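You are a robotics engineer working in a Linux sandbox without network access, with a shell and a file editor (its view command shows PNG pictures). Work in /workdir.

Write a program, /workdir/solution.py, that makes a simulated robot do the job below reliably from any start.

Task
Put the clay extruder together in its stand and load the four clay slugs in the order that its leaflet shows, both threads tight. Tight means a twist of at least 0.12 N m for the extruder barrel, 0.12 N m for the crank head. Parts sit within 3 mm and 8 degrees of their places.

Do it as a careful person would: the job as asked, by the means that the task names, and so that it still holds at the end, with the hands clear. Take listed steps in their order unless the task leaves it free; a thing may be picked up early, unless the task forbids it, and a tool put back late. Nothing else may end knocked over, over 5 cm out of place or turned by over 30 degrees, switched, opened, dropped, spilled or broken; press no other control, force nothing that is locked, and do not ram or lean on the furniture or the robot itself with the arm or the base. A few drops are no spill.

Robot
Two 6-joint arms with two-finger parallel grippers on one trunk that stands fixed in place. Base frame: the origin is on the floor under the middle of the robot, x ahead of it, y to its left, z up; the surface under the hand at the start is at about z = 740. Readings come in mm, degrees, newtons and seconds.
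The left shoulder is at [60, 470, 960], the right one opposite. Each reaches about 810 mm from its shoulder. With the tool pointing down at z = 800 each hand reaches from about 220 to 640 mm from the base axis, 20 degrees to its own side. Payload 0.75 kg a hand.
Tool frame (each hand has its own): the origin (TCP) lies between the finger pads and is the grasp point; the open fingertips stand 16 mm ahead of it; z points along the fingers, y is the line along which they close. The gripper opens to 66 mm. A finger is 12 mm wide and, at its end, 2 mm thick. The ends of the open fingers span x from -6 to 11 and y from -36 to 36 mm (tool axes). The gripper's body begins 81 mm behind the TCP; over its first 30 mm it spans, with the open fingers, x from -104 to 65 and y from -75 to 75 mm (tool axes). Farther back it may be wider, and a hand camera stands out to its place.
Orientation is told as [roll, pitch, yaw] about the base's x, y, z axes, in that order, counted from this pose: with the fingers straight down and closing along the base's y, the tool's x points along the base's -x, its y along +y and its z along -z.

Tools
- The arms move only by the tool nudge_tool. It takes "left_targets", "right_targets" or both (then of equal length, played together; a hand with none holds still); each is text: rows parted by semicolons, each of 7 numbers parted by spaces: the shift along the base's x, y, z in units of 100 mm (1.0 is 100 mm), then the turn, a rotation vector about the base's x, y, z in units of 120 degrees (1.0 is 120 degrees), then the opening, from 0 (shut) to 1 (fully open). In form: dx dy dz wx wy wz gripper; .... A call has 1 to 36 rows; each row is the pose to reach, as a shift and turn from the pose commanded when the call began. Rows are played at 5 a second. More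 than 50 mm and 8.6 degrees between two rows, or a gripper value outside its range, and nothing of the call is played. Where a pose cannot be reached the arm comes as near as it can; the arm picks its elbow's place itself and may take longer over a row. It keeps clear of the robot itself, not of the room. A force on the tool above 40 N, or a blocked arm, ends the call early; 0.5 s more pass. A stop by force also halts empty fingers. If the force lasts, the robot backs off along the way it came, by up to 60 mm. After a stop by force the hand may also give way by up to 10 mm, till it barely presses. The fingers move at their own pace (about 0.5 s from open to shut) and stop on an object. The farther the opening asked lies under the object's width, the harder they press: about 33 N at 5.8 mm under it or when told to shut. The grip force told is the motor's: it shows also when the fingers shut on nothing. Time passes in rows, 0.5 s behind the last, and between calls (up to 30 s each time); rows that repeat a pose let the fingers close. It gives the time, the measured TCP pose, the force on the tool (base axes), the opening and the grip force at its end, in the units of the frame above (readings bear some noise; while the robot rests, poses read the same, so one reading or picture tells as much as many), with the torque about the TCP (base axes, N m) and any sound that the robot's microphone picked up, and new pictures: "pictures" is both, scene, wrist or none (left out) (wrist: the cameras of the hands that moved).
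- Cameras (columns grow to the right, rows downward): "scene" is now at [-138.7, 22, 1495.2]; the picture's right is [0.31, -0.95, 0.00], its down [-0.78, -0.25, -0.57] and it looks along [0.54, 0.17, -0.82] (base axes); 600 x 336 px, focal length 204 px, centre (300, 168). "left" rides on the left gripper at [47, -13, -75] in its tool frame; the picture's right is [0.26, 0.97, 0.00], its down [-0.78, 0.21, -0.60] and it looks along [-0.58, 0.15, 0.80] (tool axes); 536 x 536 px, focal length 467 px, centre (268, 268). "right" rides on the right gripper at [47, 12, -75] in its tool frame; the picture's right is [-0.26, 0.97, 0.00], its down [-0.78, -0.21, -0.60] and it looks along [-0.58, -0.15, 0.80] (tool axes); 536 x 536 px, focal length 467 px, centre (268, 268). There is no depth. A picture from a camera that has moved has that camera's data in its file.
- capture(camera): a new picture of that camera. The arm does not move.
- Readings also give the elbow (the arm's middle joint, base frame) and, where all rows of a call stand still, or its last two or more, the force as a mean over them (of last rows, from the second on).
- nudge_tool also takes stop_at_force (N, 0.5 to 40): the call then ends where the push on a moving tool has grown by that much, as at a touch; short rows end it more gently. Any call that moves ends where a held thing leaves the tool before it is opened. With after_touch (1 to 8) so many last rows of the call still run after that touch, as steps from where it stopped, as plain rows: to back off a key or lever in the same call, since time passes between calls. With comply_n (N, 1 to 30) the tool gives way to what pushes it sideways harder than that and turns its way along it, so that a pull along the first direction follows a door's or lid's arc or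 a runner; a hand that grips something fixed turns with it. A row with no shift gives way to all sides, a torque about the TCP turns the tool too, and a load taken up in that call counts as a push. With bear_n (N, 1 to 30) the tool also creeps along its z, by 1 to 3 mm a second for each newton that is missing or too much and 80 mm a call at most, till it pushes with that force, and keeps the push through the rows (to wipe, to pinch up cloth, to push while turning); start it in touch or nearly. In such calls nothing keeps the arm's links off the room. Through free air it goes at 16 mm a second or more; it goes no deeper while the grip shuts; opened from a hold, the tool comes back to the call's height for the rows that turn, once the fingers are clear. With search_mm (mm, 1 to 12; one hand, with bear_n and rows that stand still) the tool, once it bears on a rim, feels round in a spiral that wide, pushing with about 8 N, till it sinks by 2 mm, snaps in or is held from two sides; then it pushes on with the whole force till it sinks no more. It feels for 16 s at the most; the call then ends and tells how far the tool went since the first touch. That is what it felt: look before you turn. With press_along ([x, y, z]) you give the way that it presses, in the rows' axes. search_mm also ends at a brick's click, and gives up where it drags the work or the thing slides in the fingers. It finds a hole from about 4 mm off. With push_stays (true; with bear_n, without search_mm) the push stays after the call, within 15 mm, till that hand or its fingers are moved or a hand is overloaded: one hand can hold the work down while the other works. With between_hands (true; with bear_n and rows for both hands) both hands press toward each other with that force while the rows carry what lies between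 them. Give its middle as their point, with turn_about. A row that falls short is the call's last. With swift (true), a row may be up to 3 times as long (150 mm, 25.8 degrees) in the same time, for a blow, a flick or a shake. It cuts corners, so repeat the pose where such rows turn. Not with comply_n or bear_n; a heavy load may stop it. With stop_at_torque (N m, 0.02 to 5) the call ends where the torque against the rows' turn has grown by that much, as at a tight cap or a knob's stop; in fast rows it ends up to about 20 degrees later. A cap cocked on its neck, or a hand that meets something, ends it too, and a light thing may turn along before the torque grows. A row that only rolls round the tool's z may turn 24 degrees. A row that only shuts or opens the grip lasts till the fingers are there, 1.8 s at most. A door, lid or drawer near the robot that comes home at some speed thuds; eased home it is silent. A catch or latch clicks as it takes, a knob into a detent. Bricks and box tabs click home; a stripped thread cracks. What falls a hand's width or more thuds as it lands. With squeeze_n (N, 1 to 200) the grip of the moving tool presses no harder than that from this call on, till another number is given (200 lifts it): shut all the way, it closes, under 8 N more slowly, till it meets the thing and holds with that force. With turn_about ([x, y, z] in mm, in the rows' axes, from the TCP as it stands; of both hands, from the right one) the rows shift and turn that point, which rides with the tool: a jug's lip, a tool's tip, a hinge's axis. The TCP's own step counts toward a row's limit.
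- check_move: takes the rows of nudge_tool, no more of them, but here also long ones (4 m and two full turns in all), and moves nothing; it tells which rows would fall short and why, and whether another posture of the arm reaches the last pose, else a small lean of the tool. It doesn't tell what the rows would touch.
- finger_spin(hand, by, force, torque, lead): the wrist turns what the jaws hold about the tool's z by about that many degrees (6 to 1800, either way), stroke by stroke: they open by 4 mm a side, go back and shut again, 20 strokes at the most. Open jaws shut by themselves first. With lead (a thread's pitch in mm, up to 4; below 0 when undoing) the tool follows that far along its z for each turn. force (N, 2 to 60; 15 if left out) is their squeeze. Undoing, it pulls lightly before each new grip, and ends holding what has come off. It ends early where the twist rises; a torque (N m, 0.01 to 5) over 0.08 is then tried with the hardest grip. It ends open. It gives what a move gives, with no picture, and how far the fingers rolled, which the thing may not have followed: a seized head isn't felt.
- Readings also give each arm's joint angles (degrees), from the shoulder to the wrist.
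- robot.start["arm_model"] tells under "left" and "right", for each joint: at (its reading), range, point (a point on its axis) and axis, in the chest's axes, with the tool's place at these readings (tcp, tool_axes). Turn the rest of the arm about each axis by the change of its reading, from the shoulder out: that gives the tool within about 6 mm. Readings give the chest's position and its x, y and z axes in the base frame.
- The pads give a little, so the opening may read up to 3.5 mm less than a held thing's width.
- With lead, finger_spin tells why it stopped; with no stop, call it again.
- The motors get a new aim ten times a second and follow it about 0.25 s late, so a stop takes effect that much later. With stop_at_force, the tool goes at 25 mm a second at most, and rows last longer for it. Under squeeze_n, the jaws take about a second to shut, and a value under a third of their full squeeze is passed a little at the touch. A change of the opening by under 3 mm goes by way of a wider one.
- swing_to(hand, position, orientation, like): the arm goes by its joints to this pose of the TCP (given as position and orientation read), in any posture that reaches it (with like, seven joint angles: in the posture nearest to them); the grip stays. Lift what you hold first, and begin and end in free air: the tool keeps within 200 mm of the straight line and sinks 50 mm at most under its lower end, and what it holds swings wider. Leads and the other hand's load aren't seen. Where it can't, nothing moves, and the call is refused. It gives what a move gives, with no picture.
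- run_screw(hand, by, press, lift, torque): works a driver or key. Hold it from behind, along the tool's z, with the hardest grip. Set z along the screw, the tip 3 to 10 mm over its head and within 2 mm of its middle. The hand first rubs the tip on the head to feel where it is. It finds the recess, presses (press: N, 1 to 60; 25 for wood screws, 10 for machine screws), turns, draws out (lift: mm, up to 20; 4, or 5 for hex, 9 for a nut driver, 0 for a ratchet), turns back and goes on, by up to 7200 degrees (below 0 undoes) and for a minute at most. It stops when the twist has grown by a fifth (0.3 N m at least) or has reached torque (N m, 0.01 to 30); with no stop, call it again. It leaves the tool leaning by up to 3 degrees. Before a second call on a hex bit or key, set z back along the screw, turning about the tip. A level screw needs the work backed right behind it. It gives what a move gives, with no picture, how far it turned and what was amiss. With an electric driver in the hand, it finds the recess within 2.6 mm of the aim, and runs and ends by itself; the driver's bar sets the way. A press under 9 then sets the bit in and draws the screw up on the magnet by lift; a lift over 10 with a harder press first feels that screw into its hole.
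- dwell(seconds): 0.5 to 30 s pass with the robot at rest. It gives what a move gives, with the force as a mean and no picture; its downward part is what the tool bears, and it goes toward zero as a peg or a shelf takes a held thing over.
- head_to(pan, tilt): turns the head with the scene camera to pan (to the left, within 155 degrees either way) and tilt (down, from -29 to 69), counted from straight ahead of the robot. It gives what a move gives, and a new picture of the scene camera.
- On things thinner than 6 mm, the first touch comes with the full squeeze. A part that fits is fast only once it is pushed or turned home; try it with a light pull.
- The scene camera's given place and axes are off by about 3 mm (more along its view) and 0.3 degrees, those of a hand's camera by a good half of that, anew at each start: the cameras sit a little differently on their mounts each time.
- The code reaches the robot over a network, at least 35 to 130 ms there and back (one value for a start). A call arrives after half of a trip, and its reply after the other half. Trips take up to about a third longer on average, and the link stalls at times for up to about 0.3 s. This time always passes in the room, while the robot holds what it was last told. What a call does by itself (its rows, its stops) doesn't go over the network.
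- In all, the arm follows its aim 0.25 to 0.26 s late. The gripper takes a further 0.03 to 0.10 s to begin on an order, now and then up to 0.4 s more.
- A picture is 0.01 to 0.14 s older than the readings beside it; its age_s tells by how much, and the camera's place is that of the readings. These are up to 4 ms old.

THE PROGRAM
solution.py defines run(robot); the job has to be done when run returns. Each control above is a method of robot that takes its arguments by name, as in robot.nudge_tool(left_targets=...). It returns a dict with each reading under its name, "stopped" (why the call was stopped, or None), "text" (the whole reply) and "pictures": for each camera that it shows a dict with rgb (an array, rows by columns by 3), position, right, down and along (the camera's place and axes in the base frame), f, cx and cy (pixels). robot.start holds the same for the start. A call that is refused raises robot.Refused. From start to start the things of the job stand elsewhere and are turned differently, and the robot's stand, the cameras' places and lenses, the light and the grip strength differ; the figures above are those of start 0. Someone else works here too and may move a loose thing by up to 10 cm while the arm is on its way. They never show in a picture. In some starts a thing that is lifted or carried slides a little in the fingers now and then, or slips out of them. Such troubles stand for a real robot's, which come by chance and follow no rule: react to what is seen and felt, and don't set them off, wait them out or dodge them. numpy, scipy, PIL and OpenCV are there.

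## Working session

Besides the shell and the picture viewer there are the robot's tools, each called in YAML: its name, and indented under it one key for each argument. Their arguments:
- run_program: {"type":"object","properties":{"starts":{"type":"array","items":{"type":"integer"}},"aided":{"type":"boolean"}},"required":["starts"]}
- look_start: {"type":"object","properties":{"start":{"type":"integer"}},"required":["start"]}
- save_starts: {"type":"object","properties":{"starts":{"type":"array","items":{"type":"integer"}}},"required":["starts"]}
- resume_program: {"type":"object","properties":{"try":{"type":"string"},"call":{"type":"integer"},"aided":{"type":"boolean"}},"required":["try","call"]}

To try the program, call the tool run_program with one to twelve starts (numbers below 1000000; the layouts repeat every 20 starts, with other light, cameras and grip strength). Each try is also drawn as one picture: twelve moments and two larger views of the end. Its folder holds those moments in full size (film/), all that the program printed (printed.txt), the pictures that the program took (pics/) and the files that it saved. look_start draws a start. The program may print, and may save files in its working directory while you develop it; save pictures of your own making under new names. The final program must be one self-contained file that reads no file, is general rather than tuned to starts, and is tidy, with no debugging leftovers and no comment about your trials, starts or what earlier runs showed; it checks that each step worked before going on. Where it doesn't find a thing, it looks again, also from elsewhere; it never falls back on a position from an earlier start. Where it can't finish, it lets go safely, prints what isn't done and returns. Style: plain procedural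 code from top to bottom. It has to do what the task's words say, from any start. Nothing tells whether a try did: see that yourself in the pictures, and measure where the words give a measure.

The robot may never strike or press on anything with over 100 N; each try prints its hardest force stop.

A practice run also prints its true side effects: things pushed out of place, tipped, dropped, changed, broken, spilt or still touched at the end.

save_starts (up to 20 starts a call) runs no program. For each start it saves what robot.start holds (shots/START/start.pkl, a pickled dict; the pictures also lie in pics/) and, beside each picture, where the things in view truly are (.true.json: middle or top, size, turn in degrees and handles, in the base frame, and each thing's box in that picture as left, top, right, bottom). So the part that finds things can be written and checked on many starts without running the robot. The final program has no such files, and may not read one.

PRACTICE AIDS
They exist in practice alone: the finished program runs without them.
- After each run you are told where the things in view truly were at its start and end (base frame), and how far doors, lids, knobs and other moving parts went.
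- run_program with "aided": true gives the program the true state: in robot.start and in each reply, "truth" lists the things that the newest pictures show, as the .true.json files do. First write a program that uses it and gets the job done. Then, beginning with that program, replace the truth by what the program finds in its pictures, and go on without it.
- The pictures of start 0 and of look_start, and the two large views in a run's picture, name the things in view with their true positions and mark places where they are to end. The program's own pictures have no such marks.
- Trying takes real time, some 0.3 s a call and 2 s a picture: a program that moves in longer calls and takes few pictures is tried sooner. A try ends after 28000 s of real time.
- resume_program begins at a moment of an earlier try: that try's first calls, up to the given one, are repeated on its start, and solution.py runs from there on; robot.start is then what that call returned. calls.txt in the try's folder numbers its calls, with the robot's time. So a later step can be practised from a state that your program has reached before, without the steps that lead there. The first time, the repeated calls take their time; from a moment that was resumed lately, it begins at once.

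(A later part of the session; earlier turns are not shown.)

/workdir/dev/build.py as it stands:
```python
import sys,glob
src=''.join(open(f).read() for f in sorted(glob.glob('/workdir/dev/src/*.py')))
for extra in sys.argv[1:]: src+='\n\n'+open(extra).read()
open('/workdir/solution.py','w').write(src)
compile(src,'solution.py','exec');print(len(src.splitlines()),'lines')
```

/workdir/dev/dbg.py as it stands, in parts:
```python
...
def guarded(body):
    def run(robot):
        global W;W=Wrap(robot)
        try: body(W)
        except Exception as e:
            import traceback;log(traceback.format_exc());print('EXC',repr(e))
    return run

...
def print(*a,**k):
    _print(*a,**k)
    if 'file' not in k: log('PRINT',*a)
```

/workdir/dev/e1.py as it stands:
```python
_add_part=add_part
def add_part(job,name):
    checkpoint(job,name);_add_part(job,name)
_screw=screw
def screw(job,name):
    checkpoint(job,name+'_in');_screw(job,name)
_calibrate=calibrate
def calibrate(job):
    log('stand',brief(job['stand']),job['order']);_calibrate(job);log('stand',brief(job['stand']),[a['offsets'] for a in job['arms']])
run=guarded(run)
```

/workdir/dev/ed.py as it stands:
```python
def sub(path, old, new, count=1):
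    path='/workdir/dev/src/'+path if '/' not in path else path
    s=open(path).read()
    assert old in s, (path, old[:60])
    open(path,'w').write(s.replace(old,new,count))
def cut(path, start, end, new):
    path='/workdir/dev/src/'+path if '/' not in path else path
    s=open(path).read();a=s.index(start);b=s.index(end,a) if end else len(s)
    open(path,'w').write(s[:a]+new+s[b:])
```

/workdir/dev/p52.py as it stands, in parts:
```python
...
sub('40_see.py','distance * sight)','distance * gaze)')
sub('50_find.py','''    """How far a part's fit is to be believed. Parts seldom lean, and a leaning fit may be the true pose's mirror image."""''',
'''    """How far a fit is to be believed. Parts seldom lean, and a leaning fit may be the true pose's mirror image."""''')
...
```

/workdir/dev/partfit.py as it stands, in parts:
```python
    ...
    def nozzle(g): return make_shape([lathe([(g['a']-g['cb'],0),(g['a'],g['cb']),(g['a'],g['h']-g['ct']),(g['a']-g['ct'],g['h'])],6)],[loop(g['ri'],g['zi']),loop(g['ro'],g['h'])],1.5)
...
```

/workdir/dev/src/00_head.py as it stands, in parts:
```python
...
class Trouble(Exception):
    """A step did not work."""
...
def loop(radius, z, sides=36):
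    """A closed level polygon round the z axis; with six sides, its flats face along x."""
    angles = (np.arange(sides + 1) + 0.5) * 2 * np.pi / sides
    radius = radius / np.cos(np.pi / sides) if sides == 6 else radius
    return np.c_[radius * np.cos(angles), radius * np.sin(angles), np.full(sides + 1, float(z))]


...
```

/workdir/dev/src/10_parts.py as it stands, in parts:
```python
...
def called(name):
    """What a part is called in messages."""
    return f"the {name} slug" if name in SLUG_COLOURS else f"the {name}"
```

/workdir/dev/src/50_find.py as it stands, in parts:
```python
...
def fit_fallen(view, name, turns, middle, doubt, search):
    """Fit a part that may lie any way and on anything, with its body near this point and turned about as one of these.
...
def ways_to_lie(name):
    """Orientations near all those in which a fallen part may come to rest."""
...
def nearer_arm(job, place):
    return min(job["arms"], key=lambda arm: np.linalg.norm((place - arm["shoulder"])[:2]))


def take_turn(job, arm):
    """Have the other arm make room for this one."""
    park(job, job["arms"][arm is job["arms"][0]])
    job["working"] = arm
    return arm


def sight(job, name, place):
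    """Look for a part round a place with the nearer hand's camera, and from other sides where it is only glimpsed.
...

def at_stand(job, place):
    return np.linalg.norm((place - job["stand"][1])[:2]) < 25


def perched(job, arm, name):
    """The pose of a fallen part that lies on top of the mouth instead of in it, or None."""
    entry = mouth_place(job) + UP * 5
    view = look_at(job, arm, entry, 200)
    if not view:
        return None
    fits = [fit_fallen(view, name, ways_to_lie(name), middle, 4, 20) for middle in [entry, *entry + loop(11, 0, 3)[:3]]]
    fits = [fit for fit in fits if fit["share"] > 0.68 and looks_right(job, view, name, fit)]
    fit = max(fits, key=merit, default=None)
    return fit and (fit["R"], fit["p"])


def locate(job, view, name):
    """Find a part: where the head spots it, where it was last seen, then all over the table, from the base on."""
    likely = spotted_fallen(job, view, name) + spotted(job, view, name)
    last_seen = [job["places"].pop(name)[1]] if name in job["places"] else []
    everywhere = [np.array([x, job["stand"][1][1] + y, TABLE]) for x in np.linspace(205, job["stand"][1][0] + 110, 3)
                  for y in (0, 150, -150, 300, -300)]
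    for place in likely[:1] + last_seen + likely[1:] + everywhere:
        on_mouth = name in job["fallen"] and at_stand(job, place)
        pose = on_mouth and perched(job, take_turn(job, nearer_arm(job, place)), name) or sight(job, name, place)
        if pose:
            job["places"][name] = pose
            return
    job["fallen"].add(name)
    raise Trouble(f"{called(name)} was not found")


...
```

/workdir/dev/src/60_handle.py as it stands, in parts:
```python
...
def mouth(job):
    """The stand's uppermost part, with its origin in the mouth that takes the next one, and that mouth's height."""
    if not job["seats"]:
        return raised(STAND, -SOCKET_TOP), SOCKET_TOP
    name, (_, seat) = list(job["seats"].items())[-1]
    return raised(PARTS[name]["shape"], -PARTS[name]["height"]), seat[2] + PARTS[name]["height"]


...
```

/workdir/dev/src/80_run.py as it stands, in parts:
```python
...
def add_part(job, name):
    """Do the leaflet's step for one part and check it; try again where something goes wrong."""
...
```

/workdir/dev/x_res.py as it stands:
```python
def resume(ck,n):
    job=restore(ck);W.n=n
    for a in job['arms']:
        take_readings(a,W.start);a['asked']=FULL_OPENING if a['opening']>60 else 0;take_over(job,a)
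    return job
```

View /workdir/view/tmp.png

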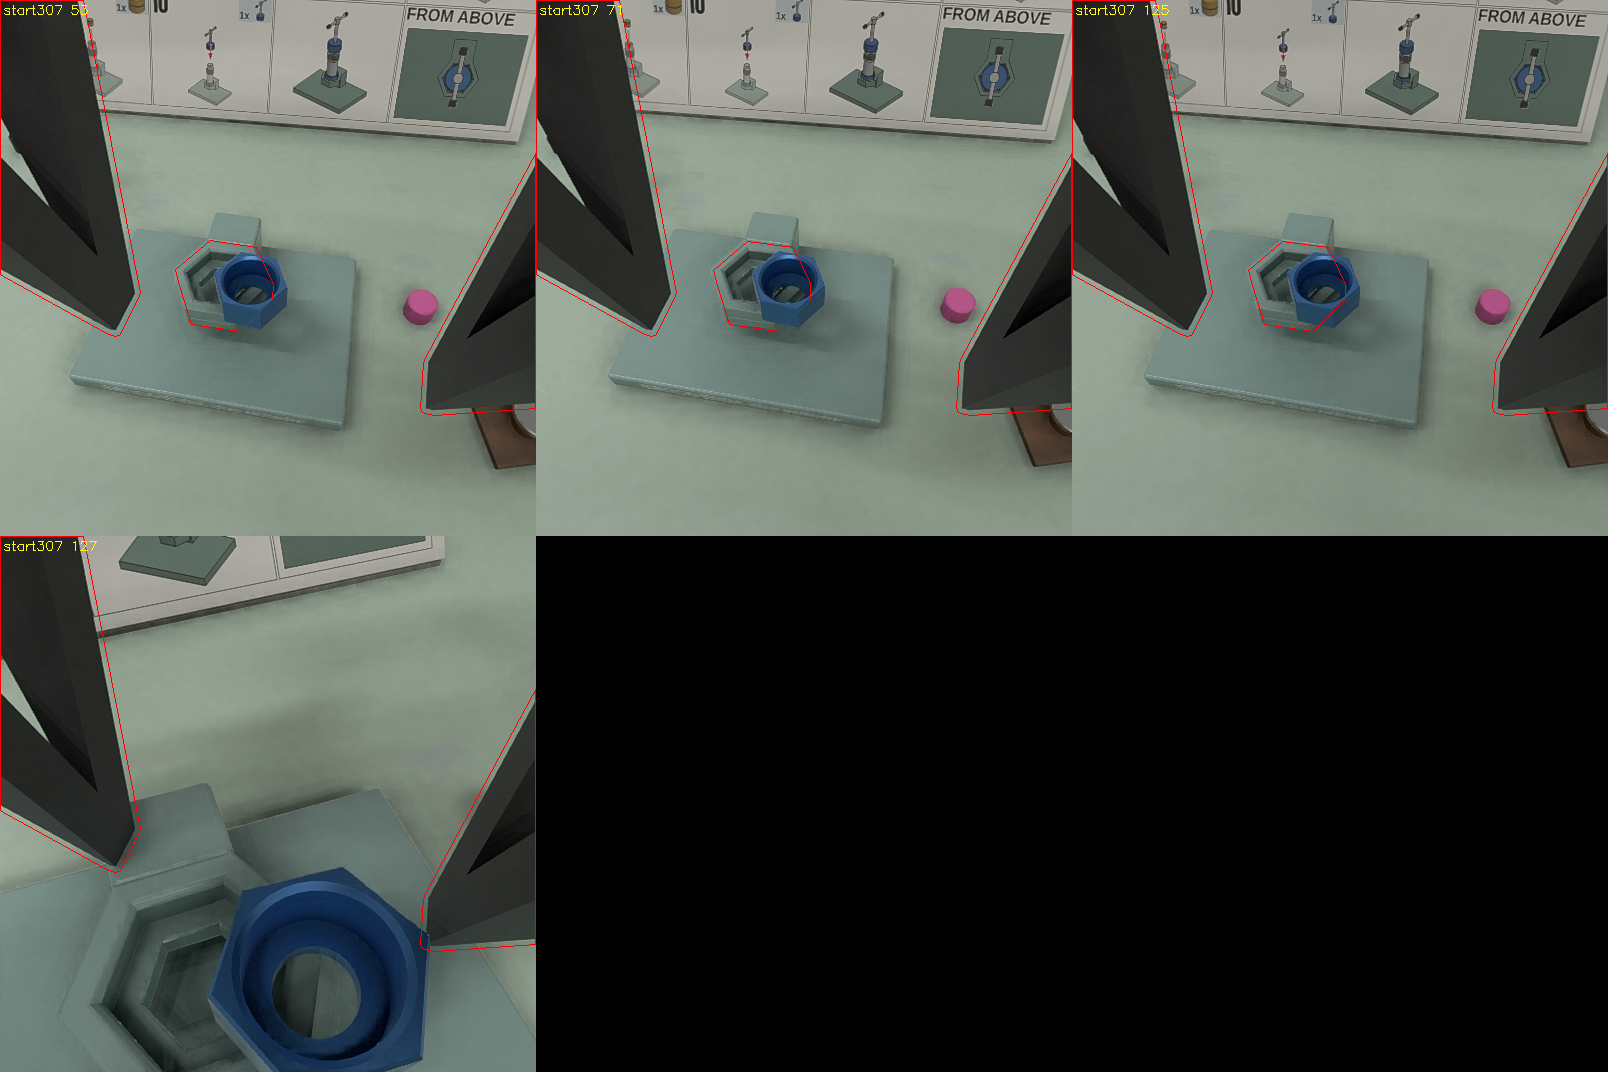

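```bash
cd /workdir/dev && cat > p55.py <<'E'
from ed import *
sub('50_find.py','''def at_stand(job, place):
    return np.linalg.norm((place - job["stand"][1])[:2]) < 25
''','''def at_stand(job, place, within=25.0):
    """Whether a place lies over or under the stand's mouth."""
    return np.linalg.norm((place - job["stand"][1])[:2]) < within
''')
sub('50_find.py','''    fits = [fit_fallen(view, name, ways_to_lie(name), middle, 4, 20) for middle in [entry, *entry + loop(11, 0, 3)[:3]]]
''','''    shifts = [np.zeros(3), *loop(11, 0, 3)[:3]] + [*loop(18, 4, 6)[:6]] * (name in ("nozzle", "die"))
    fits = [fit_fallen(view, name, ways_to_lie(name), entry + shift, 4, 20) for shift in shifts]
''')
cut('50_find.py','''    for place in likely[:1] + last_seen + likely[1:] + everywhere:''','''    job["fallen"].add(name)
    raise Trouble(f"{called(name)} was not found")''','''    for place in likely[:1] + last_seen + likely[1:] + [job["stand"][1]] + everywhere:
        on_mouth = name in job["fallen"] and at_stand(job, place, 50)
        try:
            pose = on_mouth and perched(job, take_turn(job, nearer_arm(job, place)), name) or sight(job, name, place)
        except Trouble as trouble:
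            print(f"One place could not be searched: {trouble}")
            continue
        if pose:
            job["places"][name] = pose
            return
''')
E
cat ed.py; python3 p55.py && sed -n '/^def perched/,/^def look_for/p' src/50_find.py; ls ../runs/043_start307/ck; cat > x3.py <<'E'
def body(robot):
    job=resume(sorted(__import__('glob').glob('/workdir/runs/043_start307/ck/*nozzle.pkl'))[0],50);job['fallen'].add('nozzle');job['working']=job['arms'][0]
    job['places']['nozzle']=np.eye(3),np.array([434.,110,740])
    add_part(job,'nozzle');print('done')
run=guarded(body)
E
cd .. && python3 dev/build.py dev/dbg.py dev/x_res.py dev/x3.py; for s in 300:367 304:415 305:370 315:400; do awk -v n=${s#*:} '$1>=n-6 && $1<=n+22' runs/043_start${s%:*}/log.txt | grep -E "check_inside|rings|poke|down|perched" | cut -c1-200; echo; done
```

```text
def sub(path, old, new, count=1):
    path='/workdir/dev/src/'+path if '/' not in path else path
    s=open(path).read()
    assert old in s, (path, old[:60])
    open(path,'w').write(s.replace(old,new,count))
def cut(path, start, end, new):
    path='/workdir/dev/src/'+path if '/' not in path else path
    s=open(path).read();a=s.index(start);b=s.index(end,a) if end else len(s)
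    open(path,'w').write(s[:a]+new+s[b:])
def perched(job, arm, name):
    """The pose of a fallen part that lies on top of the mouth instead of in it, or None."""
    entry = mouth_place(job) + UP * 5
    view = look_at(job, arm, entry, 200)
    if not view:
        return None
    shifts = [np.zeros(3), *loop(11, 0, 3)[:3]] + [*loop(18, 4, 6)[:6]] * (name in ("nozzle", "die"))
    fits = [fit_fallen(view, name, ways_to_lie(name), entry + shift, 4, 20) for shift in shifts]
    fits = [fit for fit in fits if fit["share"] > 0.68 and looks_right(job, view, name, fit)]
    fit = max(fits, key=merit, default=None)
    return fit and (fit["R"], fit["p"])


def locate(job, view, name):
    """Find a part: where the head spots it, where it was last seen, then all over the table, from the base on."""
    likely = spotted_fallen(job, view, name) + spotted(job, view, name)
    last_seen = [job["places"].pop(name)[1]] if name in job["places"] else []
    everywhere = [np.array([x, job["stand"][1][1] + y, TABLE]) for x in np.linspace(205, job["stand"][1][0] + 110, 3)
                  for y in (0, 150, -150, 300, -300)]
    for place in likely[:1] + last_seen + likely[1:] + [job["stand"][1]] + everywhere:
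        on_mouth = name in job["fallen"] and at_stand(job, place, 50)
        try:
            pose = on_mouth and perched(job, take_turn(job, nearer_arm(job, place)), name) or sight(job, name, place)
        except Trouble as trouble:
            print(f"One place could not be searched: {trouble}")
            continue
        if pose:
            job["places"][name] = pose
            return
    job["fallen"].add(name)
    raise Trouble(f"{called(name)} was not found")


def look_for(job, name):
0027_nozzle.pkl
1957 lines
 362  700.7   down 0:-0.6,-0.1,3.6 0:0.4,-1.1,6.6 0.5:-0.6,0.3,-0.1
 365  705.6 check_inside  left black
 367  712.2   rings 0.40 233111233322343210112211111111122333332221
 367  712.2   rings 0.40 233111233322343210112211111111122333332221
 367  712.2 poke  left [-0. -0. -3.]
 378  737.5   down 0:1.0,-0.6,21.2 0:0.6,0.2,16.3 0:0.3,-0.3,14.4 0:0.4,-0.6,10.9 0:-0.5,0.3,2.8 0:-0.6,-0.3,-0.5
 382  747.6   rings 0.58 310123323455322100001111111111111221222222

 410  809.1   down 0:0.4,-0.7,2.7 0:-0.1,-0.3,-0.1
 413  814.6 check_inside  right piston
 415  822.8   rings 0.36 222212333222111111111011111111111112222322
 415  822.8   rings 0.36 222212333222111111111011111111111112222322
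 415  822.8 poke  right [-0. -0. -3.]
 425  849.6   down 0:0.4,0.1,18.2 0:0.8,-0.4,9.2 0:1.0,0.9,4.4 0:1.1,0.2,1.2 0:1.2,0.4,1.2 0.5:0.5,0.1,0.3
 429  861.9   rings 0.37 133321222221111122222233332221100000000000

 365  710.3   down 0:-1.5,0.6,2.7 0:-0.9,0.0,-0.9
 368  715.4 check_inside  left black
 370  721.3   rings 0.41 331000023443210000011111011111101000001112
 370  721.3   rings 0.41 331000023443210000011111011111101000001112
 370  721.3 poke  left [-0. -0. -3.]
 379  743.9   down 0:-1.6,1.7,15.7 0:-1.0,0.7,9.6 0:-1.0,1.1,4.6 0:-0.8,1.0,0.0
 383  753.4   rings 0.42 233100022334321000111111111100000111111111

 395  827.3   down 0:-0.3,-2.1,4.8 0:-0.8,-0.6,-0.6
 398  832.5 check_inside  right piston
 400  837.9   rings 0.41 232211113334322333321001111100000000000000
 400  837.9   rings 0.41 232211113334322333321001111100000000000000
 400  837.9 poke  right [-0. -0. -3.]
 409  859.0   down 0:-1.0,-1.5,19.0 0:-1.0,-0.3,12.8 0:-1.0,-1.3,4.5 0:-0.2,0.6,-1.0
 413  867.6   rings 0.45 133111213444322344321100001111110000000000
```

resume_program:
  try: "043_start307"
  call: 50

```text
start 307: the program ran to its end; ended at 209 s after 41 calls; force stops 0; side effects: none; picture: runs/044_start307/film.png
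truly, at the start (base frame, mm): extruder nozzle middle [298.0, 185.0, 749.0], turned -57.0 degrees; die disc middle [392.0, -37.0, 757.0], turned -73.0 degrees; purple clay slug middle [444.0, 245.0, 747.0], turned 59.0 degrees; pink clay slug middle [453.0, 19.0, 747.0], turned 71.0 degrees; black clay slug middle [559.0, 335.0, 747.0], turned 52.0 degrees; extruder barrel middle [489.0, -67.0, 783.0], turned -6.0 degrees; crank head middle [516.0, 269.0, 779.0], turned -70.0 degrees; die rest middle [392.0, -37.0, 747.0], turned -73.0 degrees; label middle [393.0, 473.0, 802.0], turned -90.0 degrees; oval teal stone middle [365.0, -185.0, 745.0], turned -90.0 degrees; extruder stand middle [425.0, 135.0, 765.0], turned -90.0 degrees; round yellow stone middle [430.0, -185.0, 745.0], turned -105.0 degrees; label stand middle [395.0, 473.0, 771.0], turned -90.0 degrees; small daisy stone middle [330.0, -232.0, 745.0], turned -70.0 degrees; purple teardrop stone middle [398.0, -234.0, 745.0], turned -115.0 degrees; pink mailer right inner wall middle [343.0, 563.0, 741.0], turned to -0.0 degrees (shut 90.0, open 0.0)
truly, at the end (base frame, mm): extruder nozzle middle [425.0, 135.0, 791.0], turned -30.0 degrees; purple clay slug middle [444.0, 245.0, 747.0], turned 59.0 degrees; pink clay slug middle [453.0, 19.0, 747.0], turned 71.0 degrees; extruder barrel middle [489.0, -67.0, 783.0], turned -6.0 degrees; extruder stand middle [425.0, 135.0, 765.0], turned -90.0 degrees; die rest middle [392.0, -37.0, 747.0], turned -73.0 degrees; brass necklace middle [394.0, -390.0, 753.0], turned -90.0 degrees; setting pad middle [395.0, -390.0, 745.0], turned -90.0 degrees; label middle [393.0, 473.0, 802.0], turned -90.0 degrees; label stand middle [395.0, 473.0, 771.0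], turned -90.0 degrees; small daisy stone middle [330.0, -232.0, 745.0], turned -70.0 degrees; extruder leaflet middle [719.0, 150.0, 873.0], turned -87.0 degrees; necklace leaflet middle [664.0, -390.0, 873.0], turned -90.0 degrees; pink mailer right inner wall middle [343.0, 563.0, 741.0], turned to -0.0 degrees (shut 90.0, open 0.0)
truly, parts that move: pink mailer right inner wall turns from 90 (shut) to 0 (open) degrees: -0 at the start, -0 to -0 on the way, -0 at the end; pink mailer right outer wall turns from 90 (shut) to 0 (open) degrees: -0 at the start, -0 to -0 on the way, -0 at the end; pink mailer right front ear turns from 90 (shut) to 0 (open) degrees: -0 at the start, -0 to -0 on the way, -0 at the end; pink mailer right back ear turns from 90 (shut) to 0 (open) degrees: 0 at the start, 0 to 0 on the way, 0 at the end
done
```

```bash
cd /workdir && cat dev/x_drop3.py; cat dev/sum.py; grep -l "held thing left" runs/*/log.txt | while read f; do echo $f $(grep -B3 "STOP.*held thing left" $f | grep -oE "put_in .*|in row [0-9]+" | tr '\n' ' '); done | tail -30
```

```text
RNG=np.random.default_rng(5);ARMED=[False];DROPPED={};DATA=[]
NAMES={'nozzle':'extruder nozzle','die':'die disc','barrel':'extruder barrel','piston':'brass piston','crank':'crank head',**{c:c+' clay slug' for c in SLUG_COLOURS}}
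TRUTH={}
def note_truth():
    t=W.last.get('truth') or []
    t=t['things'] if isinstance(t,dict) else t
    for x in t: TRUTH[x['name']]=dict(x,n=W.n)
def truth_str(name):
    t=TRUTH.get(NAMES[name]);return t and 'n%d %s tilt %s'%(t['n'],t.get('centre'),t.get('tilt'))
_mv=move
def move(job,arm,poses,*a,**k):
    if ARMED[0] and arm['load']:
        ARMED[0]=False;name=arm['load']['name'];n=int(RNG.integers(1,max(len(poses)-6,2)));DROPPED[name]=W.n
        if n>30: _mv(job,arm,poses[:n-30]);poses=poses[n-30:];n=30
        Ra,pa=arm['aim']
        rows=[[*(q-pa)/100,*turn_of(S@Ra.T)/120,0.0 if i<n else 1.0] for i,(S,q) in enumerate(poses[:n+2])]
        r=job['robot'].nudge_tool(**{arm['side']+'_targets':'; '.join(' '.join('%.6f'%v for v in row) for row in rows)})
        take_readings(arm,r);take_over(job,arm);log('DROP',name,'row',n,'of',len(poses),tool_pose(arm)[1])
        raise Trouble('dropped')
    _mv(job,arm,poses,*a,**k);note_truth()
_hover=hover
def hover(job,arm,yaw):
    name=arm['load']['name']
    ARMED[0]=name not in DROPPED and RNG.random()<CHANCE.get(name,0.7)
    DROPPED.setdefault(name,None)
    return _hover(job,arm,yaw)
CHANCE=dict(nozzle=0.6,die=1.0,barrel=0.5)
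def strip(v): return {k:x for k,x in v.items() if k!='smooth'}
def jobcopy(job): return pickle.loads(pickle.dumps({k:v for k,v in job.items() if k!='robot'}))
_sv=scene_view
def scene_view(job,*a,**k):
    v=_sv(job,*a,**k);note_truth();name=CUR[0]
    if DROPPED.get(name):
        log('TRUTH',name,truth_str(name));os.makedirs('drops',exist_ok=True)
        pickle.dump(dict(kind='scene',name=name,view=strip(v),job=jobcopy(job),truth=dict(TRUTH),n=W.n),open('drops/%04d.pkl'%W.n,'wb'))
    return v
_rec=recognise
def recognise(job,view,name):
    f=_rec(job,view,name)
    if DROPPED.get(name):
        t=TRUTH.get(NAMES[name]);log('RECOG',name,f and '%.2f %s'%(f['share'],middle_of(name,f['R'],f['p'])),'| in view' if t and t['n']==W.n else '| not in view')
        if f or t and t['n']==W.n: pickle.dump(dict(kind='hand',name=name,view=strip(view),job=jobcopy(job),truth=dict(TRUTH),n=W.n,fit=f),open('drops/%04d.pkl'%W.n,'wb'))
    return f
CUR=[None]
class GiveUp(Exception): pass
_locate=locate
def locate(job,view,name):
    try: return _locate(job,view,name)
    except Trouble: raise GiveUp(name)
def body(robot):
    global RNG;RNG=np.random.default_rng(int(abs(robot.start['left_position'][0])*10)+SEED)
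    job = dict(robot=robot, arms=[new_arm(robot.start, side) for side in ("left", "right")], working=None,
               stand=None, clutter=[], places={}, put_in=[], seats={}, fallen=set())
    for arm in job["arms"]: take_over(job, arm)
    survey(job);calibrate(job)
    for name in('nozzle','die','barrel',*job['order'],'piston','crank'):
        CUR[0]=name;n0=W.n
        try: add_part(job,name);ok='ok'
        except (Trouble,GiveUp) as e:
            ok='FAILED %r'%e;recover(job)
            if name not in job['put_in']: job['put_in'].append(name)
        if DROPPED.get(name) or ok!='ok': _print('RESULT',name,ok,'calls',W.n-n0,'' if ok=='ok' else truth_str(name))
        log('RESULT',name,ok)
        if ok!='ok' and name in('nozzle','barrel'): break
    for arm in job['arms']: park(job,arm)
def screw(job,name):
    measure_seat(job,job['working'],name)
def print(*a,**k):
    if 'file' in k: return _print(*a,**k)
    log('PRINT',*a)
    if 'dropped' not in a[0]: _print(*a)
SEED=0
run=guarded(body)
import sys,glob,re
for d in sorted(sum([glob.glob('/workdir/runs/%s*'%a) for a in sys.argv[1:]],[])):
    out=[];last=None;ns=0
    for l in open(d+'/log.txt'):
        w=l.split()
        if len(w)<3: continue
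        if w[2]=='twists': last=w[3:];ns+=1
        elif w[2]=='measure_seat' and last: out.append('[%d strokes %s | %s]'%(ns,' '.join(last[-6:]),w[-2]));last=None;ns=0
        elif w[2]=='poke': out.append('poke@'+w[0])
        elif w[2]=='PRINT' and 'put together' not in l: out.append('!%s@%s'%(' '.join(w[3:])[:70],w[0]))
        elif w[2]=='STOP': out.append('STOP@'+w[0])
        elif w[2]=='turn_over': out.append('turn_over@'+w[0])
    print(d.split('/')[-1],' '.join(out))
runs/014_start0/log.txt in row 16
runs/015_start11/log.txt in row 4
runs/018_start11/log.txt in row 4
runs/018_start3/log.txt in row 13
runs/021_start105/log.txt in row 3 in row 3
runs/026_start149/log.txt in row 3
runs/026_start150/log.txt in row 1
runs/028_start166/log.txt put_in right nozzle in row 9
runs/038_start237/log.txt put_in left crank in row 9
runs/040_start241/log.txt put_in right die in row 18
runs/041_start283/log.txt in row 7
runs/041_start295/log.txt put_in right crank in row 11
runs/043_start307/log.txt put_in left nozzle in row 15
```

```bash
cd /workdir && sed -i 's/^SEED=0/SEED=11/' dev/x_drop3.py && python3 dev/build.py dev/dbg.py dev/e1.py dev/x_drop3.py
```

```text
2030 lines
```

run_program:
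  starts: [321,323,326,328,333,336]
  aided: true

```text
start 321: the program ran to its end; ended at 1331 s after 567 calls; force stops 0; side effects: nk square a tipped; nk square a was pushed out of place; picture: runs/045_start321/film.png
truly, at the start (base frame, mm): extruder nozzle middle [527.0, -44.0, 749.0], turned 36.0 degrees; die disc middle [482.0, -169.0, 757.0], turned -98.0 degrees; purple clay slug middle [343.0, -152.0, 747.0], turned -107.0 degrees; white clay slug middle [411.0, 116.0, 747.0], turned 113.0 degrees; pink clay slug middle [538.0, 204.0, 747.0], turned -50.0 degrees; black clay slug middle [310.0, -76.0, 747.0], turned 72.0 degrees; brass piston middle [310.0, 95.0, 748.0], turned -106.0 degrees; extruder barrel middle [255.0, 104.0, 783.0], turned 131.0 degrees; crank head middle [513.0, 129.0, 779.0], turned 106.0 degrees; label middle [393.0, 323.0, 802.0], turned -90.0 degrees; extruder stand middle [425.0, -15.0, 765.0], turned -90.0 degrees; label stand middle [395.0, 323.0, 771.0], turned -90.0 degrees; die rest middle [482.0, -169.0, 747.0], turned -98.0 degrees; oval teal stone middle [365.0, -335.0, 745.0], turned -90.0 degrees; small daisy stone middle [330.0, -382.0, 745.0], turned -70.0 degrees; purple teardrop stone middle [398.0, -384.0, 745.0], turned -115.0 degrees
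truly, at the end (base frame, mm): extruder nozzle middle [425.0, -15.0, 791.0], turned 30.0 degrees; extruder barrel middle [425.0, -15.0, 838.0], turned -149.0 degrees; crank head middle [425.0, -15.0, 913.0], turned 36.0 degrees; label middle [393.0, 323.0, 802.0], turned -90.0 degrees; pink mailer right outer wall middle [343.0, 475.0, 741.0], turned to 0.0 degrees (shut 90.0, open 0.0); pink mailer right wall top middle [343.0, 444.0, 741.0], turned to -0.0 degrees (shut 90.0, open 0.0); pink mailer right inner wall middle [343.0, 413.0, 741.0], turned to -0.0 degrees (shut 90.0, open 0.0); brass necklace middle [394.0, -540.0, 753.0], turned -90.0 degrees; pink mailer right front ear middle [265.0, 484.0, 741.0], turned to 0.0 degrees (shut 90.0, open 0.0); pink mailer right back ear middle [421.0, 484.0, 741.0], turned to 0.0 degrees (shut 90.0, open 0.0); small daisy stone middle [330.0, -382.0, 745.0], turned -70.0 degrees; setting pad middle [395.0, -540.0, 745.0], turned -90.0 degrees; purple teardrop stone middle [398.0, -384.0, 745.0], turned -115.0 degrees; label stand middle [395.0, 323.0, 771.0], turned -90.0 degrees; pink mailer middle [343.0, 585.0, 741.0], turned -90.0 degrees; pink mailer front wall middle [264.0, 585.0, 741.0], turned to 0.0 degrees (shut 90.0, open 0.0)
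truly, parts that move: pink mailer right outer wall turns from 90 (shut) to 0 (open) degrees: -0 at the start, -0 to -0 on the way, 0 at the end; pink mailer right wall top turns from 90 (shut) to 0 (open) degrees: -0 at the start, -0 to -0 on the way, -0 at the end; pink mailer right inner wall turns from 90 (shut) to 0 (open) degrees: -0 at the start, -0 to -0 on the way, -0 at the end; pink mailer right front ear turns from 90 (shut) to 0 (open) degrees: -0 at the start, -0 to -0 on the way, 0 at the end; pink mailer right back ear turns from 90 (shut) to 0 (open) degrees: 0 at the start, 0 to 0 on the way, 0 at the end; pink mailer front wall turns from 90 (shut) to 0 (open) degrees: 0 at the start, 0 to 0 on the way, 0 at the end; pink mailer right lid wing turns from 90 (shut) to 0 (open) degrees: -0 at the start, -0 to -0 on the way, -0 at the end; pink mailer back wall turns from 90 (shut) to 0 (open) degrees: -0 at the start, -0 to -0 on the way, -0 at the end
RESULT nozzle ok calls 51 
Trouble with the die: the die doesn't show in the bore
RESULT die ok calls 58 
RESULT barrel ok calls 52 
RESULT purple ok calls 41 
RESULT white ok calls 43 
Trouble with the pink slug: the pink slug doesn't show in the bore
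RESULT pink FAILED GiveUp('pink') calls 104 n366 [451.0, 427.0, 749.0] tilt 90
Trouble with the black slug: the black slug is no longer where it was
Trouble with the black slug: the black slug is no longer where it was
Trouble with the black slug: the black slug is no longer where it was
Trouble with the black slug: the black slug is no longer where it was
Trouble with the black slug: the black slug is no longer where it was
RESULT black FAILED Trouble('the black slug could not be put in its place') calls 64 n395 [-143.0, -171.0, 55.0] tilt 90
Trouble with the piston: the left arm was stopped: stopped in row 8 (left hand): the held thing left the tool; the commanded pose is now the measured one
RESULT crank ok calls 69

start 323: the program ran to its end; ended at 953 s after 421 calls; force stops 0; side effects: none; picture: runs/045_start323/film.png
truly, at the start (base frame, mm): extruder nozzle middle [605.0, -53.0, 749.0], turned 104.0 degrees; die disc middle [402.0, -212.0, 757.0], turned -95.0 degrees; extruder barrel middle [384.0, 6.0, 783.0], turned -38.0 degrees; crank head middle [456.0, 142.0, 779.0], turned 147.0 degrees; label middle [443.0, 323.0, 802.0], turned -90.0 degrees; die rest middle [402.0, -212.0, 747.0], turned -95.0 degrees; extruder stand middle [475.0, -15.0, 765.0], turned -90.0 degrees; label stand middle [445.0, 323.0, 771.0], turned -90.0 degrees; oval teal stone middle [415.0, -335.0, 745.0], turned -90.0 degrees; pink mailer right inner wall middle [393.0, 413.0, 741.0], turned to -0.0 degrees (shut 90.0, open 0.0); small daisy stone middle [380.0, -382.0, 745.0], turned -70.0 degrees; purple teardrop stone middle [448.0, -384.0, 745.0], turned -115.0 degrees; pink mailer right wall top middle [393.0, 444.0, 741.0], turned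 to -0.0 degrees (shut 90.0, open 0.0); pink mailer right outer wall middle [393.0, 475.0, 741.0], turned to -0.0 degrees (shut 90.0, open 0.0); pink mailer right front ear middle [315.0, 484.0, 741.0], turned to -0.0 degrees (shut 90.0, open 0.0); pink mailer right back ear middle [471.0, 484.0, 741.0], turned to 0.0 degrees (shut 90.0, open 0.0)
truly, at the end (base frame, mm): extruder nozzle middle [475.0, -15.0, 791.0], turned 90.0 degrees; extruder barrel middle [475.0, -15.0, 838.0], turned -72.0 degrees; crank head middle [475.0, -15.0, 913.0], turned -140.0 degrees; pink mailer right front ear middle [315.0, 484.0, 741.0], turned to -0.0 degrees (shut 90.0, open 0.0); label middle [443.0, 323.0, 802.0], turned -90.0 degrees; pink mailer right outer wall middle [393.0, 475.0, 741.0], turned to -0.0 degrees (shut 90.0, open 0.0); pink mailer right inner wall middle [393.0, 413.0, 741.0], turned to -0.0 degrees (shut 90.0, open 0.0); small daisy stone middle [380.0, -382.0, 745.0], turned -70.0 degrees; brass necklace middle [444.0, -540.0, 753.0], turned -90.0 degrees; setting pad middle [445.0, -540.0, 745.0], turned -90.0 degrees; pink mailer front wall middle [314.0, 585.0, 741.0], turned to 0.0 degrees (shut 90.0, open 0.0); pink mailer middle [393.0, 585.0, 741.0], turned -90.0 degrees; purple teardrop stone middle [448.0, -384.0, 745.0], turned -115.0 degrees; pink mailer right back ear middle [471.0, 484.0, 741.0], turned to 0.0 degrees (shut 90.0, open 0.0); label stand middle [445.0, 323.0, 771.0], turned -90.0 degrees; oval teal stone middle [415.0, -335.0, 745.0], turned -90.0 degrees
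truly, parts that move: pink mailer right inner wall turns from 90 (shut) to 0 (open) degrees: -0 at the start, -0 to -0 on the way, -0 at the end; pink mailer right wall top turns from 90 (shut) to 0 (open) degrees: -0 at the start, -0 to -0 on the way, -0 at the end; pink mailer right outer wall turns from 90 (shut) to 0 (open) degrees: -0 at the start, -0 to -0 on the way, -0 at the end; pink mailer right front ear turns from 90 (shut) to 0 (open) degrees: -0 at the start, -0 to -0 on the way, -0 at the end; pink mailer right back ear turns from 90 (shut) to 0 (open) degrees: 0 at the start, 0 to 0 on the way, 0 at the end; pink mailer front wall turns from 90 (shut) to 0 (open) degrees: 0 at the start, 0 to 0 on the way, 0 at the end; pink mailer back wall turns from 90 (shut) to 0 (open) degrees: -0 at the start, -0 to -0 on the way, -0 at the end; pink mailer right lid wing turns from 90 (shut) to 0 (open) degrees: 0 at the start, 0 to 0 on the way, 0 at the end
RESULT die ok calls 50 
Trouble with the purple slug: the purple slug doesn't show in the bore
RESULT purple ok calls 46 
Trouble with the white slug: something is in the right hand's way
Trouble with the white slug: something is in the right hand's way
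Trouble with the white slug: something is in the right hand's way
Trouble with the white slug: something is in the right hand's way
Trouble with the white slug: something is in the right hand's way
RESULT white FAILED Trouble('the white slug could not be put in its place') calls 83 n270 [541.0, -51.0, 747.0] tilt 0
RESULT piston ok calls 59

start 326: the program ran to its end; ended at 1285 s after 512 calls; force stops 1, the hardest at 40 N; side effects: none; picture: runs/045_start326/film.png
truly, at the start (base frame, mm): extruder nozzle middle [442.0, -215.0, 749.0], turned 96.0 degrees; die disc middle [490.0, -130.0, 757.0], turned -59.0 degrees; purple clay slug middle [368.0, 71.0, 747.0], turned -134.0 degrees; white clay slug middle [333.0, 13.0, 747.0], turned 99.0 degrees; pink clay slug middle [554.0, -85.0, 747.0], turned 173.0 degrees; black clay slug middle [383.0, -14.0, 747.0], turned -7.0 degrees; brass piston middle [423.0, -123.0, 748.0], turned -178.0 degrees; extruder barrel middle [515.0, 192.0, 783.0], turned 13.0 degrees; crank head middle [440.0, 178.0, 779.0], turned 131.0 degrees; oval teal stone middle [415.0, -285.0, 745.0], turned -90.0 degrees; die rest middle [490.0, -130.0, 747.0], turned -59.0 degrees; small daisy stone middle [380.0, -332.0, 745.0], turned -70.0 degrees; round yellow stone middle [480.0, -285.0, 745.0], turned -105.0 degrees; purple teardrop stone middle [448.0, -334.0, 745.0], turned -115.0 degrees; extruder stand middle [475.0, 35.0, 765.0], turned -90.0 degrees; square pink stone middle [515.0, -332.0, 745.0], turned -80.0 degrees
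truly, at the end (base frame, mm): extruder barrel middle [475.0, 35.0, 838.0], turned -14.0 degrees; crank head middle [520.0, 143.0, 767.0], turned 98.0 degrees; label middle [443.0, 373.0, 802.0], turned -90.0 degrees; pink mailer right inner wall middle [393.0, 463.0, 741.0], turned to -0.0 degrees (shut 90.0, open 0.0); brass necklace middle [444.0, -490.0, 753.0], turned -90.0 degrees; pink mailer right wall top middle [393.0, 494.0, 741.0], turned to -0.0 degrees (shut 90.0, open 0.0); pink mailer right front ear middle [315.0, 534.0, 741.0], turned to -0.0 degrees (shut 90.0, open 0.0); pink mailer right outer wall middle [393.0, 525.0, 741.0], turned to -0.0 degrees (shut 90.0, open 0.0); setting pad middle [445.0, -490.0, 745.0], turned -90.0 degrees; label stand middle [445.0, 373.0, 771.0], turned -90.0 degrees; small daisy stone middle [380.0, -332.0, 745.0], turned -70.0 degrees; pink mailer right back ear middle [471.0, 534.0, 741.0], turned to 0.0 degrees (shut 90.0, open 0.0); purple teardrop stone middle [448.0, -334.0, 745.0], turned -115.0 degrees; pink mailer front wall middle [313.0, 635.0, 741.0], turned to 0.0 degrees (shut 90.0, open 0.0); pink mailer middle [393.0, 635.0, 741.0], turned -90.0 degrees; pink mailer back wall middle [473.0, 635.0, 741.0], turned to -0.0 degrees (shut 90.0, open 0.0)
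truly, parts that move: pink mailer right inner wall turns from 90 (shut) to 0 (open) degrees: -0 at the start, -0 to -0 on the way, -0 at the end; pink mailer right front ear turns from 90 (shut) to 0 (open) degrees: -0 at the start, -0 to -0 on the way, -0 at the end; pink mailer right outer wall turns from 90 (shut) to 0 (open) degrees: -0 at the start, -0 to -0 on the way, -0 at the end; pink mailer right back ear turns from 90 (shut) to 0 (open) degrees: 0 at the start, 0 to 0 on the way, 0 at the end; pink mailer front wall turns from 90 (shut) to 0 (open) degrees: 0 at the start, 0 to 0 on the way, 0 at the end; pink mailer right wall top turns from 90 (shut) to 0 (open) degrees: -0 at the start, -0 to -0 on the way, -0 at the end; pink mailer back wall turns from 90 (shut) to 0 (open) degrees: -0 at the start, -0 to -0 on the way, -0 at the end; pink mailer right lid wing turns from 90 (shut) to 0 (open) degrees: 0 at the start, 0 to 0 on the way, 0 at the end
RESULT nozzle ok calls 88 
RESULT die ok calls 46 
RESULT purple ok calls 44 
RESULT pink ok calls 40 
Trouble with the black slug: the black slug doesn't show in the bore
RESULT black ok calls 51 
Trouble with the piston: something is in the left hand's way
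Trouble with the piston: something is in the left hand's way
Trouble with the piston: something is in the left hand's way
Trouble with the piston: something is in the left hand's way
Trouble with the piston: the left arm was stopped: stopped in row 7 (left hand): the force on the tool passed its limit at 40 N (the readings are from after the stop); the commanded pose is now the measured one
RESULT piston FAILED Trouble('the piston could not be put in its place') calls 78 n430 [473.0, -51.0, 748.0] tilt 0
RESULT crank FAILED GiveUp('crank') calls 81 n511 [520.0, 143.0, 767.0] tilt 73

start 328: the program ran to its end; ended at 1042 s after 462 calls; force stops 0; side effects: none; picture: runs/045_start328/film.png
truly, at the start (base frame, mm): extruder nozzle middle [449.0, -240.0, 749.0], turned 160.0 degrees; die disc middle [448.0, -144.0, 757.0], turned -111.0 degrees; purple clay slug middle [374.0, -124.0, 747.0], turned -153.0 degrees; pink clay slug middle [238.0, 15.0, 747.0], turned -72.0 degrees; black clay slug middle [226.0, 144.0, 747.0], turned 120.0 degrees; brass piston middle [318.0, -143.0, 748.0], turned -168.0 degrees; extruder barrel middle [318.0, 116.0, 783.0], turned -175.0 degrees; crank head middle [425.0, 119.0, 779.0], turned 128.0 degrees; extruder stand middle [375.0, -15.0, 765.0], turned -90.0 degrees; label middle [343.0, 323.0, 802.0], turned -90.0 degrees; label stand middle [345.0, 323.0, 771.0], turned -90.0 degrees; extruder leaflet middle [623.0, -10.0, 873.0], turned -93.0 degrees; die rest middle [448.0, -144.0, 747.0], turned -111.0 degrees; oval teal stone middle [315.0, -335.0, 745.0], turned -90.0 degrees; round yellow stone middle [380.0, -335.0, 745.0], turned -105.0 degrees; small daisy stone middle [280.0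, -382.0, 745.0], turned -70.0 degrees
truly, at the end (base frame, mm): extruder nozzle middle [375.0, -15.0, 791.0], turned 150.0 degrees; extruder barrel middle [375.0, -15.0, 838.0], turned 152.0 degrees; crank head middle [375.0, -15.0, 913.0], turned 33.0 degrees; label middle [343.0, 323.0, 802.0], turned -90.0 degrees; brass necklace middle [344.0, -540.0, 753.0], turned -90.0 degrees; pink mailer right outer wall middle [293.0, 475.0, 741.0], turned to -0.0 degrees (shut 90.0, open 0.0); pink mailer right back ear middle [371.0, 484.0, 741.0], turned to 0.0 degrees (shut 90.0, open 0.0); pink mailer right wall top middle [293.0, 444.0, 741.0], turned to -0.0 degrees (shut 90.0, open 0.0); setting pad middle [345.0, -540.0, 745.0], turned -90.0 degrees; pink mailer right inner wall middle [293.0, 413.0, 741.0], turned to -0.0 degrees (shut 90.0, open 0.0); purple teardrop stone middle [348.0, -384.0, 745.0], turned -115.0 degrees; small daisy stone middle [280.0, -382.0, 745.0], turned -70.0 degrees; label stand middle [345.0, 323.0, 771.0], turned -90.0 degrees; pink mailer right front ear middle [215.0, 484.0, 741.0], turned to -0.0 degrees (shut 90.0, open 0.0); square pink stone middle [415.0, -382.0, 745.0], turned -80.0 degrees; pink mailer middle [293.0, 585.0, 741.0], turned -90.0 degrees
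truly, parts that move: pink mailer right outer wall turns from 90 (shut) to 0 (open) degrees: -0 at the start, -0 to -0 on the way, -0 at the end; pink mailer right wall top turns from 90 (shut) to 0 (open) degrees: -0 at the start, -0 to -0 on the way, -0 at the end; pink mailer right back ear turns from 90 (shut) to 0 (open) degrees: 0 at the start, 0 to 0 on the way, 0 at the end; pink mailer right inner wall turns from 90 (shut) to 0 (open) degrees: -0 at the start, -0 to -0 on the way, -0 at the end; pink mailer right front ear turns from 90 (shut) to 0 (open) degrees: -0 at the start, -0 to -0 on the way, -0 at the end; pink mailer right lid wing turns from 90 (shut) to 0 (open) degrees: 0 at the start, 0 to 0 on the way, 0 at the end; pink mailer lid turns from 90 (shut) to 0 (open) degrees: -0 at the start, -0 to -0 on the way, -0 at the end; pink mailer back wall turns from 90 (shut) to 0 (open) degrees: -0 at the start, -0 to -0 on the way, -0 at the end
RESULT die ok calls 43 
Trouble with the purple slug: the purple slug is no longer where it was
Trouble with the purple slug: the purple slug doesn't show in the bore
RESULT purple ok calls 90 
RESULT white ok calls 58 
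RESULT pink ok calls 52 
RESULT black ok calls 44 
RESULT crank ok calls 47

start 333: the program ran to its end; ended at 846 s after 386 calls; force stops 0; side effects: none; picture: runs/045_start333/film.png
truly, at the start (base frame, mm): extruder nozzle middle [333.0, -184.0, 749.0], turned 97.0 degrees; die disc middle [299.0, -44.0, 757.0], turned -88.0 degrees; white clay slug middle [539.0, 174.0, 747.0], turned 44.0 degrees; pink clay slug middle [399.0, -102.0, 747.0], turned -71.0 degrees; black clay slug middle [512.0, 293.0, 747.0], turned 91.0 degrees; brass piston middle [475.0, -29.0, 748.0], turned -177.0 degrees; extruder barrel middle [533.0, -19.0, 783.0], turned -161.0 degrees; crank head middle [422.0, 223.0, 779.0], turned 54.0 degrees; extruder stand middle [425.0, 85.0, 765.0], turned -90.0 degrees; oval teal stone middle [365.0, -235.0, 745.0], turned -90.0 degrees; small daisy stone middle [330.0, -282.0, 745.0], turned -70.0 degrees; die rest middle [299.0, -44.0, 747.0], turned -88.0 degrees; round yellow stone middle [430.0, -235.0, 745.0], turned -105.0 degrees; purple teardrop stone middle [398.0, -284.0, 745.0], turned -115.0 degrees; label middle [393.0, 423.0, 802.0], turned -90.0 degrees; square pink stone middle [465.0, -282.0, 745.0], turned -80.0 degrees
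truly, at the end (base frame, mm): extruder nozzle middle [425.0, 85.0, 791.0], turned 30.0 degrees; extruder barrel middle [425.0, 85.0, 838.0], turned -137.0 degrees; crank head middle [425.0, 85.0, 913.0], turned 44.0 degrees; label middle [393.0, 423.0, 802.0], turned -90.0 degrees; label stand middle [395.0, 423.0, 771.0], turned -90.0 degrees; brass necklace middle [394.0, -440.0, 753.0], turned -90.0 degrees; pink mailer right inner wall middle [343.0, 513.0, 741.0], turned to -0.0 degrees (shut 90.0, open 0.0); setting pad middle [395.0, -440.0, 745.0], turned -90.0 degrees; pink mailer right outer wall middle [343.0, 575.0, 741.0], turned to -0.0 degrees (shut 90.0, open 0.0); pink mailer right front ear middle [265.0, 584.0, 741.0], turned to -0.0 degrees (shut 90.0, open 0.0); pink mailer right back ear middle [421.0, 584.0, 741.0], turned to 0.0 degrees (shut 90.0, open 0.0); small daisy stone middle [330.0, -282.0, 745.0], turned -70.0 degrees; purple teardrop stone middle [398.0, -284.0, 745.0], turned -115.0 degrees; pink mailer middle [343.0, 685.0, 741.0], turned -90.0 degrees; pink mailer right lid wing middle [503.0, 591.0, 741.0], turned to 0.0 degrees (shut 90.0, open 0.0); pink mailer front wall middle [264.0, 685.0, 741.0], turned to 0.0 degrees (shut 90.0, open 0.0)
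truly, parts that move: pink mailer right inner wall turns from 90 (shut) to 0 (open) degrees: -0 at the start, -0 to -0 on the way, -0 at the end; pink mailer right outer wall turns from 90 (shut) to 0 (open) degrees: -0 at the start, -0 to -0 on the way, -0 at the end; pink mailer right front ear turns from 90 (shut) to 0 (open) degrees: -0 at the start, -0 to -0 on the way, -0 at the end; pink mailer right back ear turns from 90 (shut) to 0 (open) degrees: 0 at the start, 0 to 0 on the way, 0 at the end; pink mailer right lid wing turns from 90 (shut) to 0 (open) degrees: 0 at the start, 0 to 0 on the way, 0 at the end; pink mailer right wall top turns from 90 (shut) to 0 (open) degrees: -0 at the start, -0 to -0 on the way, -0 at the end; pink mailer front wall turns from 90 (shut) to 0 (open) degrees: 0 at the start, 0 to 0 on the way, 0 at the end
RESULT die ok calls 53 
RESULT barrel ok calls 52 
RESULT pink ok calls 71 
RESULT piston ok calls 40

start 336: the program ran to its end; ended at 1663 s after 693 calls; force stops 0; side effects: none; picture: runs/045_start336/film.png
truly, at the start (base frame, mm): extruder nozzle middle [572.0, -33.0, 749.0], turned -39.0 degrees; die disc middle [519.0, -127.0, 757.0], turned -109.0 degrees; purple clay slug middle [577.0, 53.0, 747.0], turned 28.0 degrees; white clay slug middle [288.0, 188.0, 747.0], turned 128.0 degrees; pink clay slug middle [337.0, 83.0, 747.0], turned 157.0 degrees; brass piston middle [364.0, -148.0, 748.0], turned 114.0 degrees; extruder barrel middle [371.0, 21.0, 783.0], turned 95.0 degrees; crank head middle [369.0, 326.0, 779.0], turned -57.0 degrees; oval teal stone middle [415.0, -235.0, 745.0], turned -90.0 degrees; die rest middle [519.0, -127.0, 747.0], turned -109.0 degrees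; extruder stand middle [475.0, 85.0, 765.0], turned -90.0 degrees; label middle [443.0, 423.0, 802.0], turned -90.0 degrees; round yellow stone middle [480.0, -235.0, 745.0], turned -105.0 degrees; small daisy stone middle [380.0, -282.0, 745.0], turned -70.0 degrees; purple teardrop stone middle [448.0, -284.0, 745.0], turned -115.0 degrees; label stand middle [445.0, 423.0, 771.0], turned -90.0 degrees
truly, at the end (base frame, mm): extruder nozzle middle [474.0, 84.0, 795.0], turned -30.0 degrees; extruder barrel middle [467.0, 73.0, 840.0], turned -118.0 degrees; crank head middle [502.0, 335.0, 753.0], turned -175.0 degrees; label middle [443.0, 423.0, 802.0], turned -90.0 degrees; brass necklace middle [444.0, -440.0, 753.0], turned -90.0 degrees; pink mailer right inner wall middle [393.0, 513.0, 741.0], turned to -0.0 degrees (shut 90.0, open 0.0); label stand middle [445.0, 423.0, 771.0], turned -90.0 degrees; pink mailer right wall top middle [393.0, 544.0, 741.0], turned to -0.0 degrees (shut 90.0, open 0.0); setting pad middle [445.0, -440.0, 745.0], turned -90.0 degrees; pink mailer right front ear middle [315.0, 584.0, 741.0], turned to -0.0 degrees (shut 90.0, open 0.0); pink mailer right outer wall middle [393.0, 575.0, 741.0], turned to -0.0 degrees (shut 90.0, open 0.0); small daisy stone middle [380.0, -282.0, 745.0], turned -70.0 degrees; pink mailer right back ear middle [471.0, 584.0, 741.0], turned to 0.0 degrees (shut 90.0, open 0.0); purple teardrop stone middle [448.0, -284.0, 745.0], turned -115.0 degrees; pink mailer front wall middle [313.0, 685.0, 741.0], turned to 0.0 degrees (shut 90.0, open 0.0); pink mailer middle [393.0, 685.0, 741.0], turned -90.0 degrees
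truly, parts that move: pink mailer right inner wall turns from 90 (shut) to 0 (open) degrees: -0 at the start, -0 to -0 on the way, -0 at the end; pink mailer right wall top turns from 90 (shut) to 0 (open) degrees: -0 at the start, -0 to -0 on the way, -0 at the end; pink mailer right front ear turns from 90 (shut) to 0 (open) degrees: -0 at the start, -0 to -0 on the way, -0 at the end; pink mailer right outer wall turns from 90 (shut) to 0 (open) degrees: -0 at the start, -0 to -0 on the way, -0 at the end; pink mailer right back ear turns from 90 (shut) to 0 (open) degrees: 0 at the start, 0 to 0 on the way, 0 at the end; pink mailer right lid wing turns from 90 (shut) to 0 (open) degrees: 0 at the start, 0 to 0 on the way, 0 at the end; pink mailer back wall turns from 90 (shut) to 0 (open) degrees: -0 at the start, -0 to -0 on the way, -0 at the end; pink mailer front wall turns from 90 (shut) to 0 (open) degrees: 0 at the start, 0 to 0 on the way, 0 at the end
RESULT die ok calls 52 
Trouble with the barrel: the barrel doesn't show in the stand
RESULT barrel ok calls 54 
Trouble with the purple slug: something is in the left hand's way
Trouble with the purple slug: something is in the left hand's way
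Trouble with the purple slug: something is in the left hand's way
Trouble with the purple slug: something is in the left hand's way
Trouble with the purple slug: something is in the left hand's way
RESULT purple FAILED Trouble('the purple slug could not be put in its place') calls 81 n244 [617.0, 16.0, 747.0] tilt 0
RESULT white ok calls 18 
RESULT pink ok calls 47 
RESULT black ok calls 52 
RESULT piston ok calls 40 
Trouble with the crank: the crank doesn't show in the stand
Trouble with the crank: the crank does not stay upright
RESULT crank FAILED GiveUp('crank') calls 291 n692 [502.0, 335.0, 753.0] tilt 100
```

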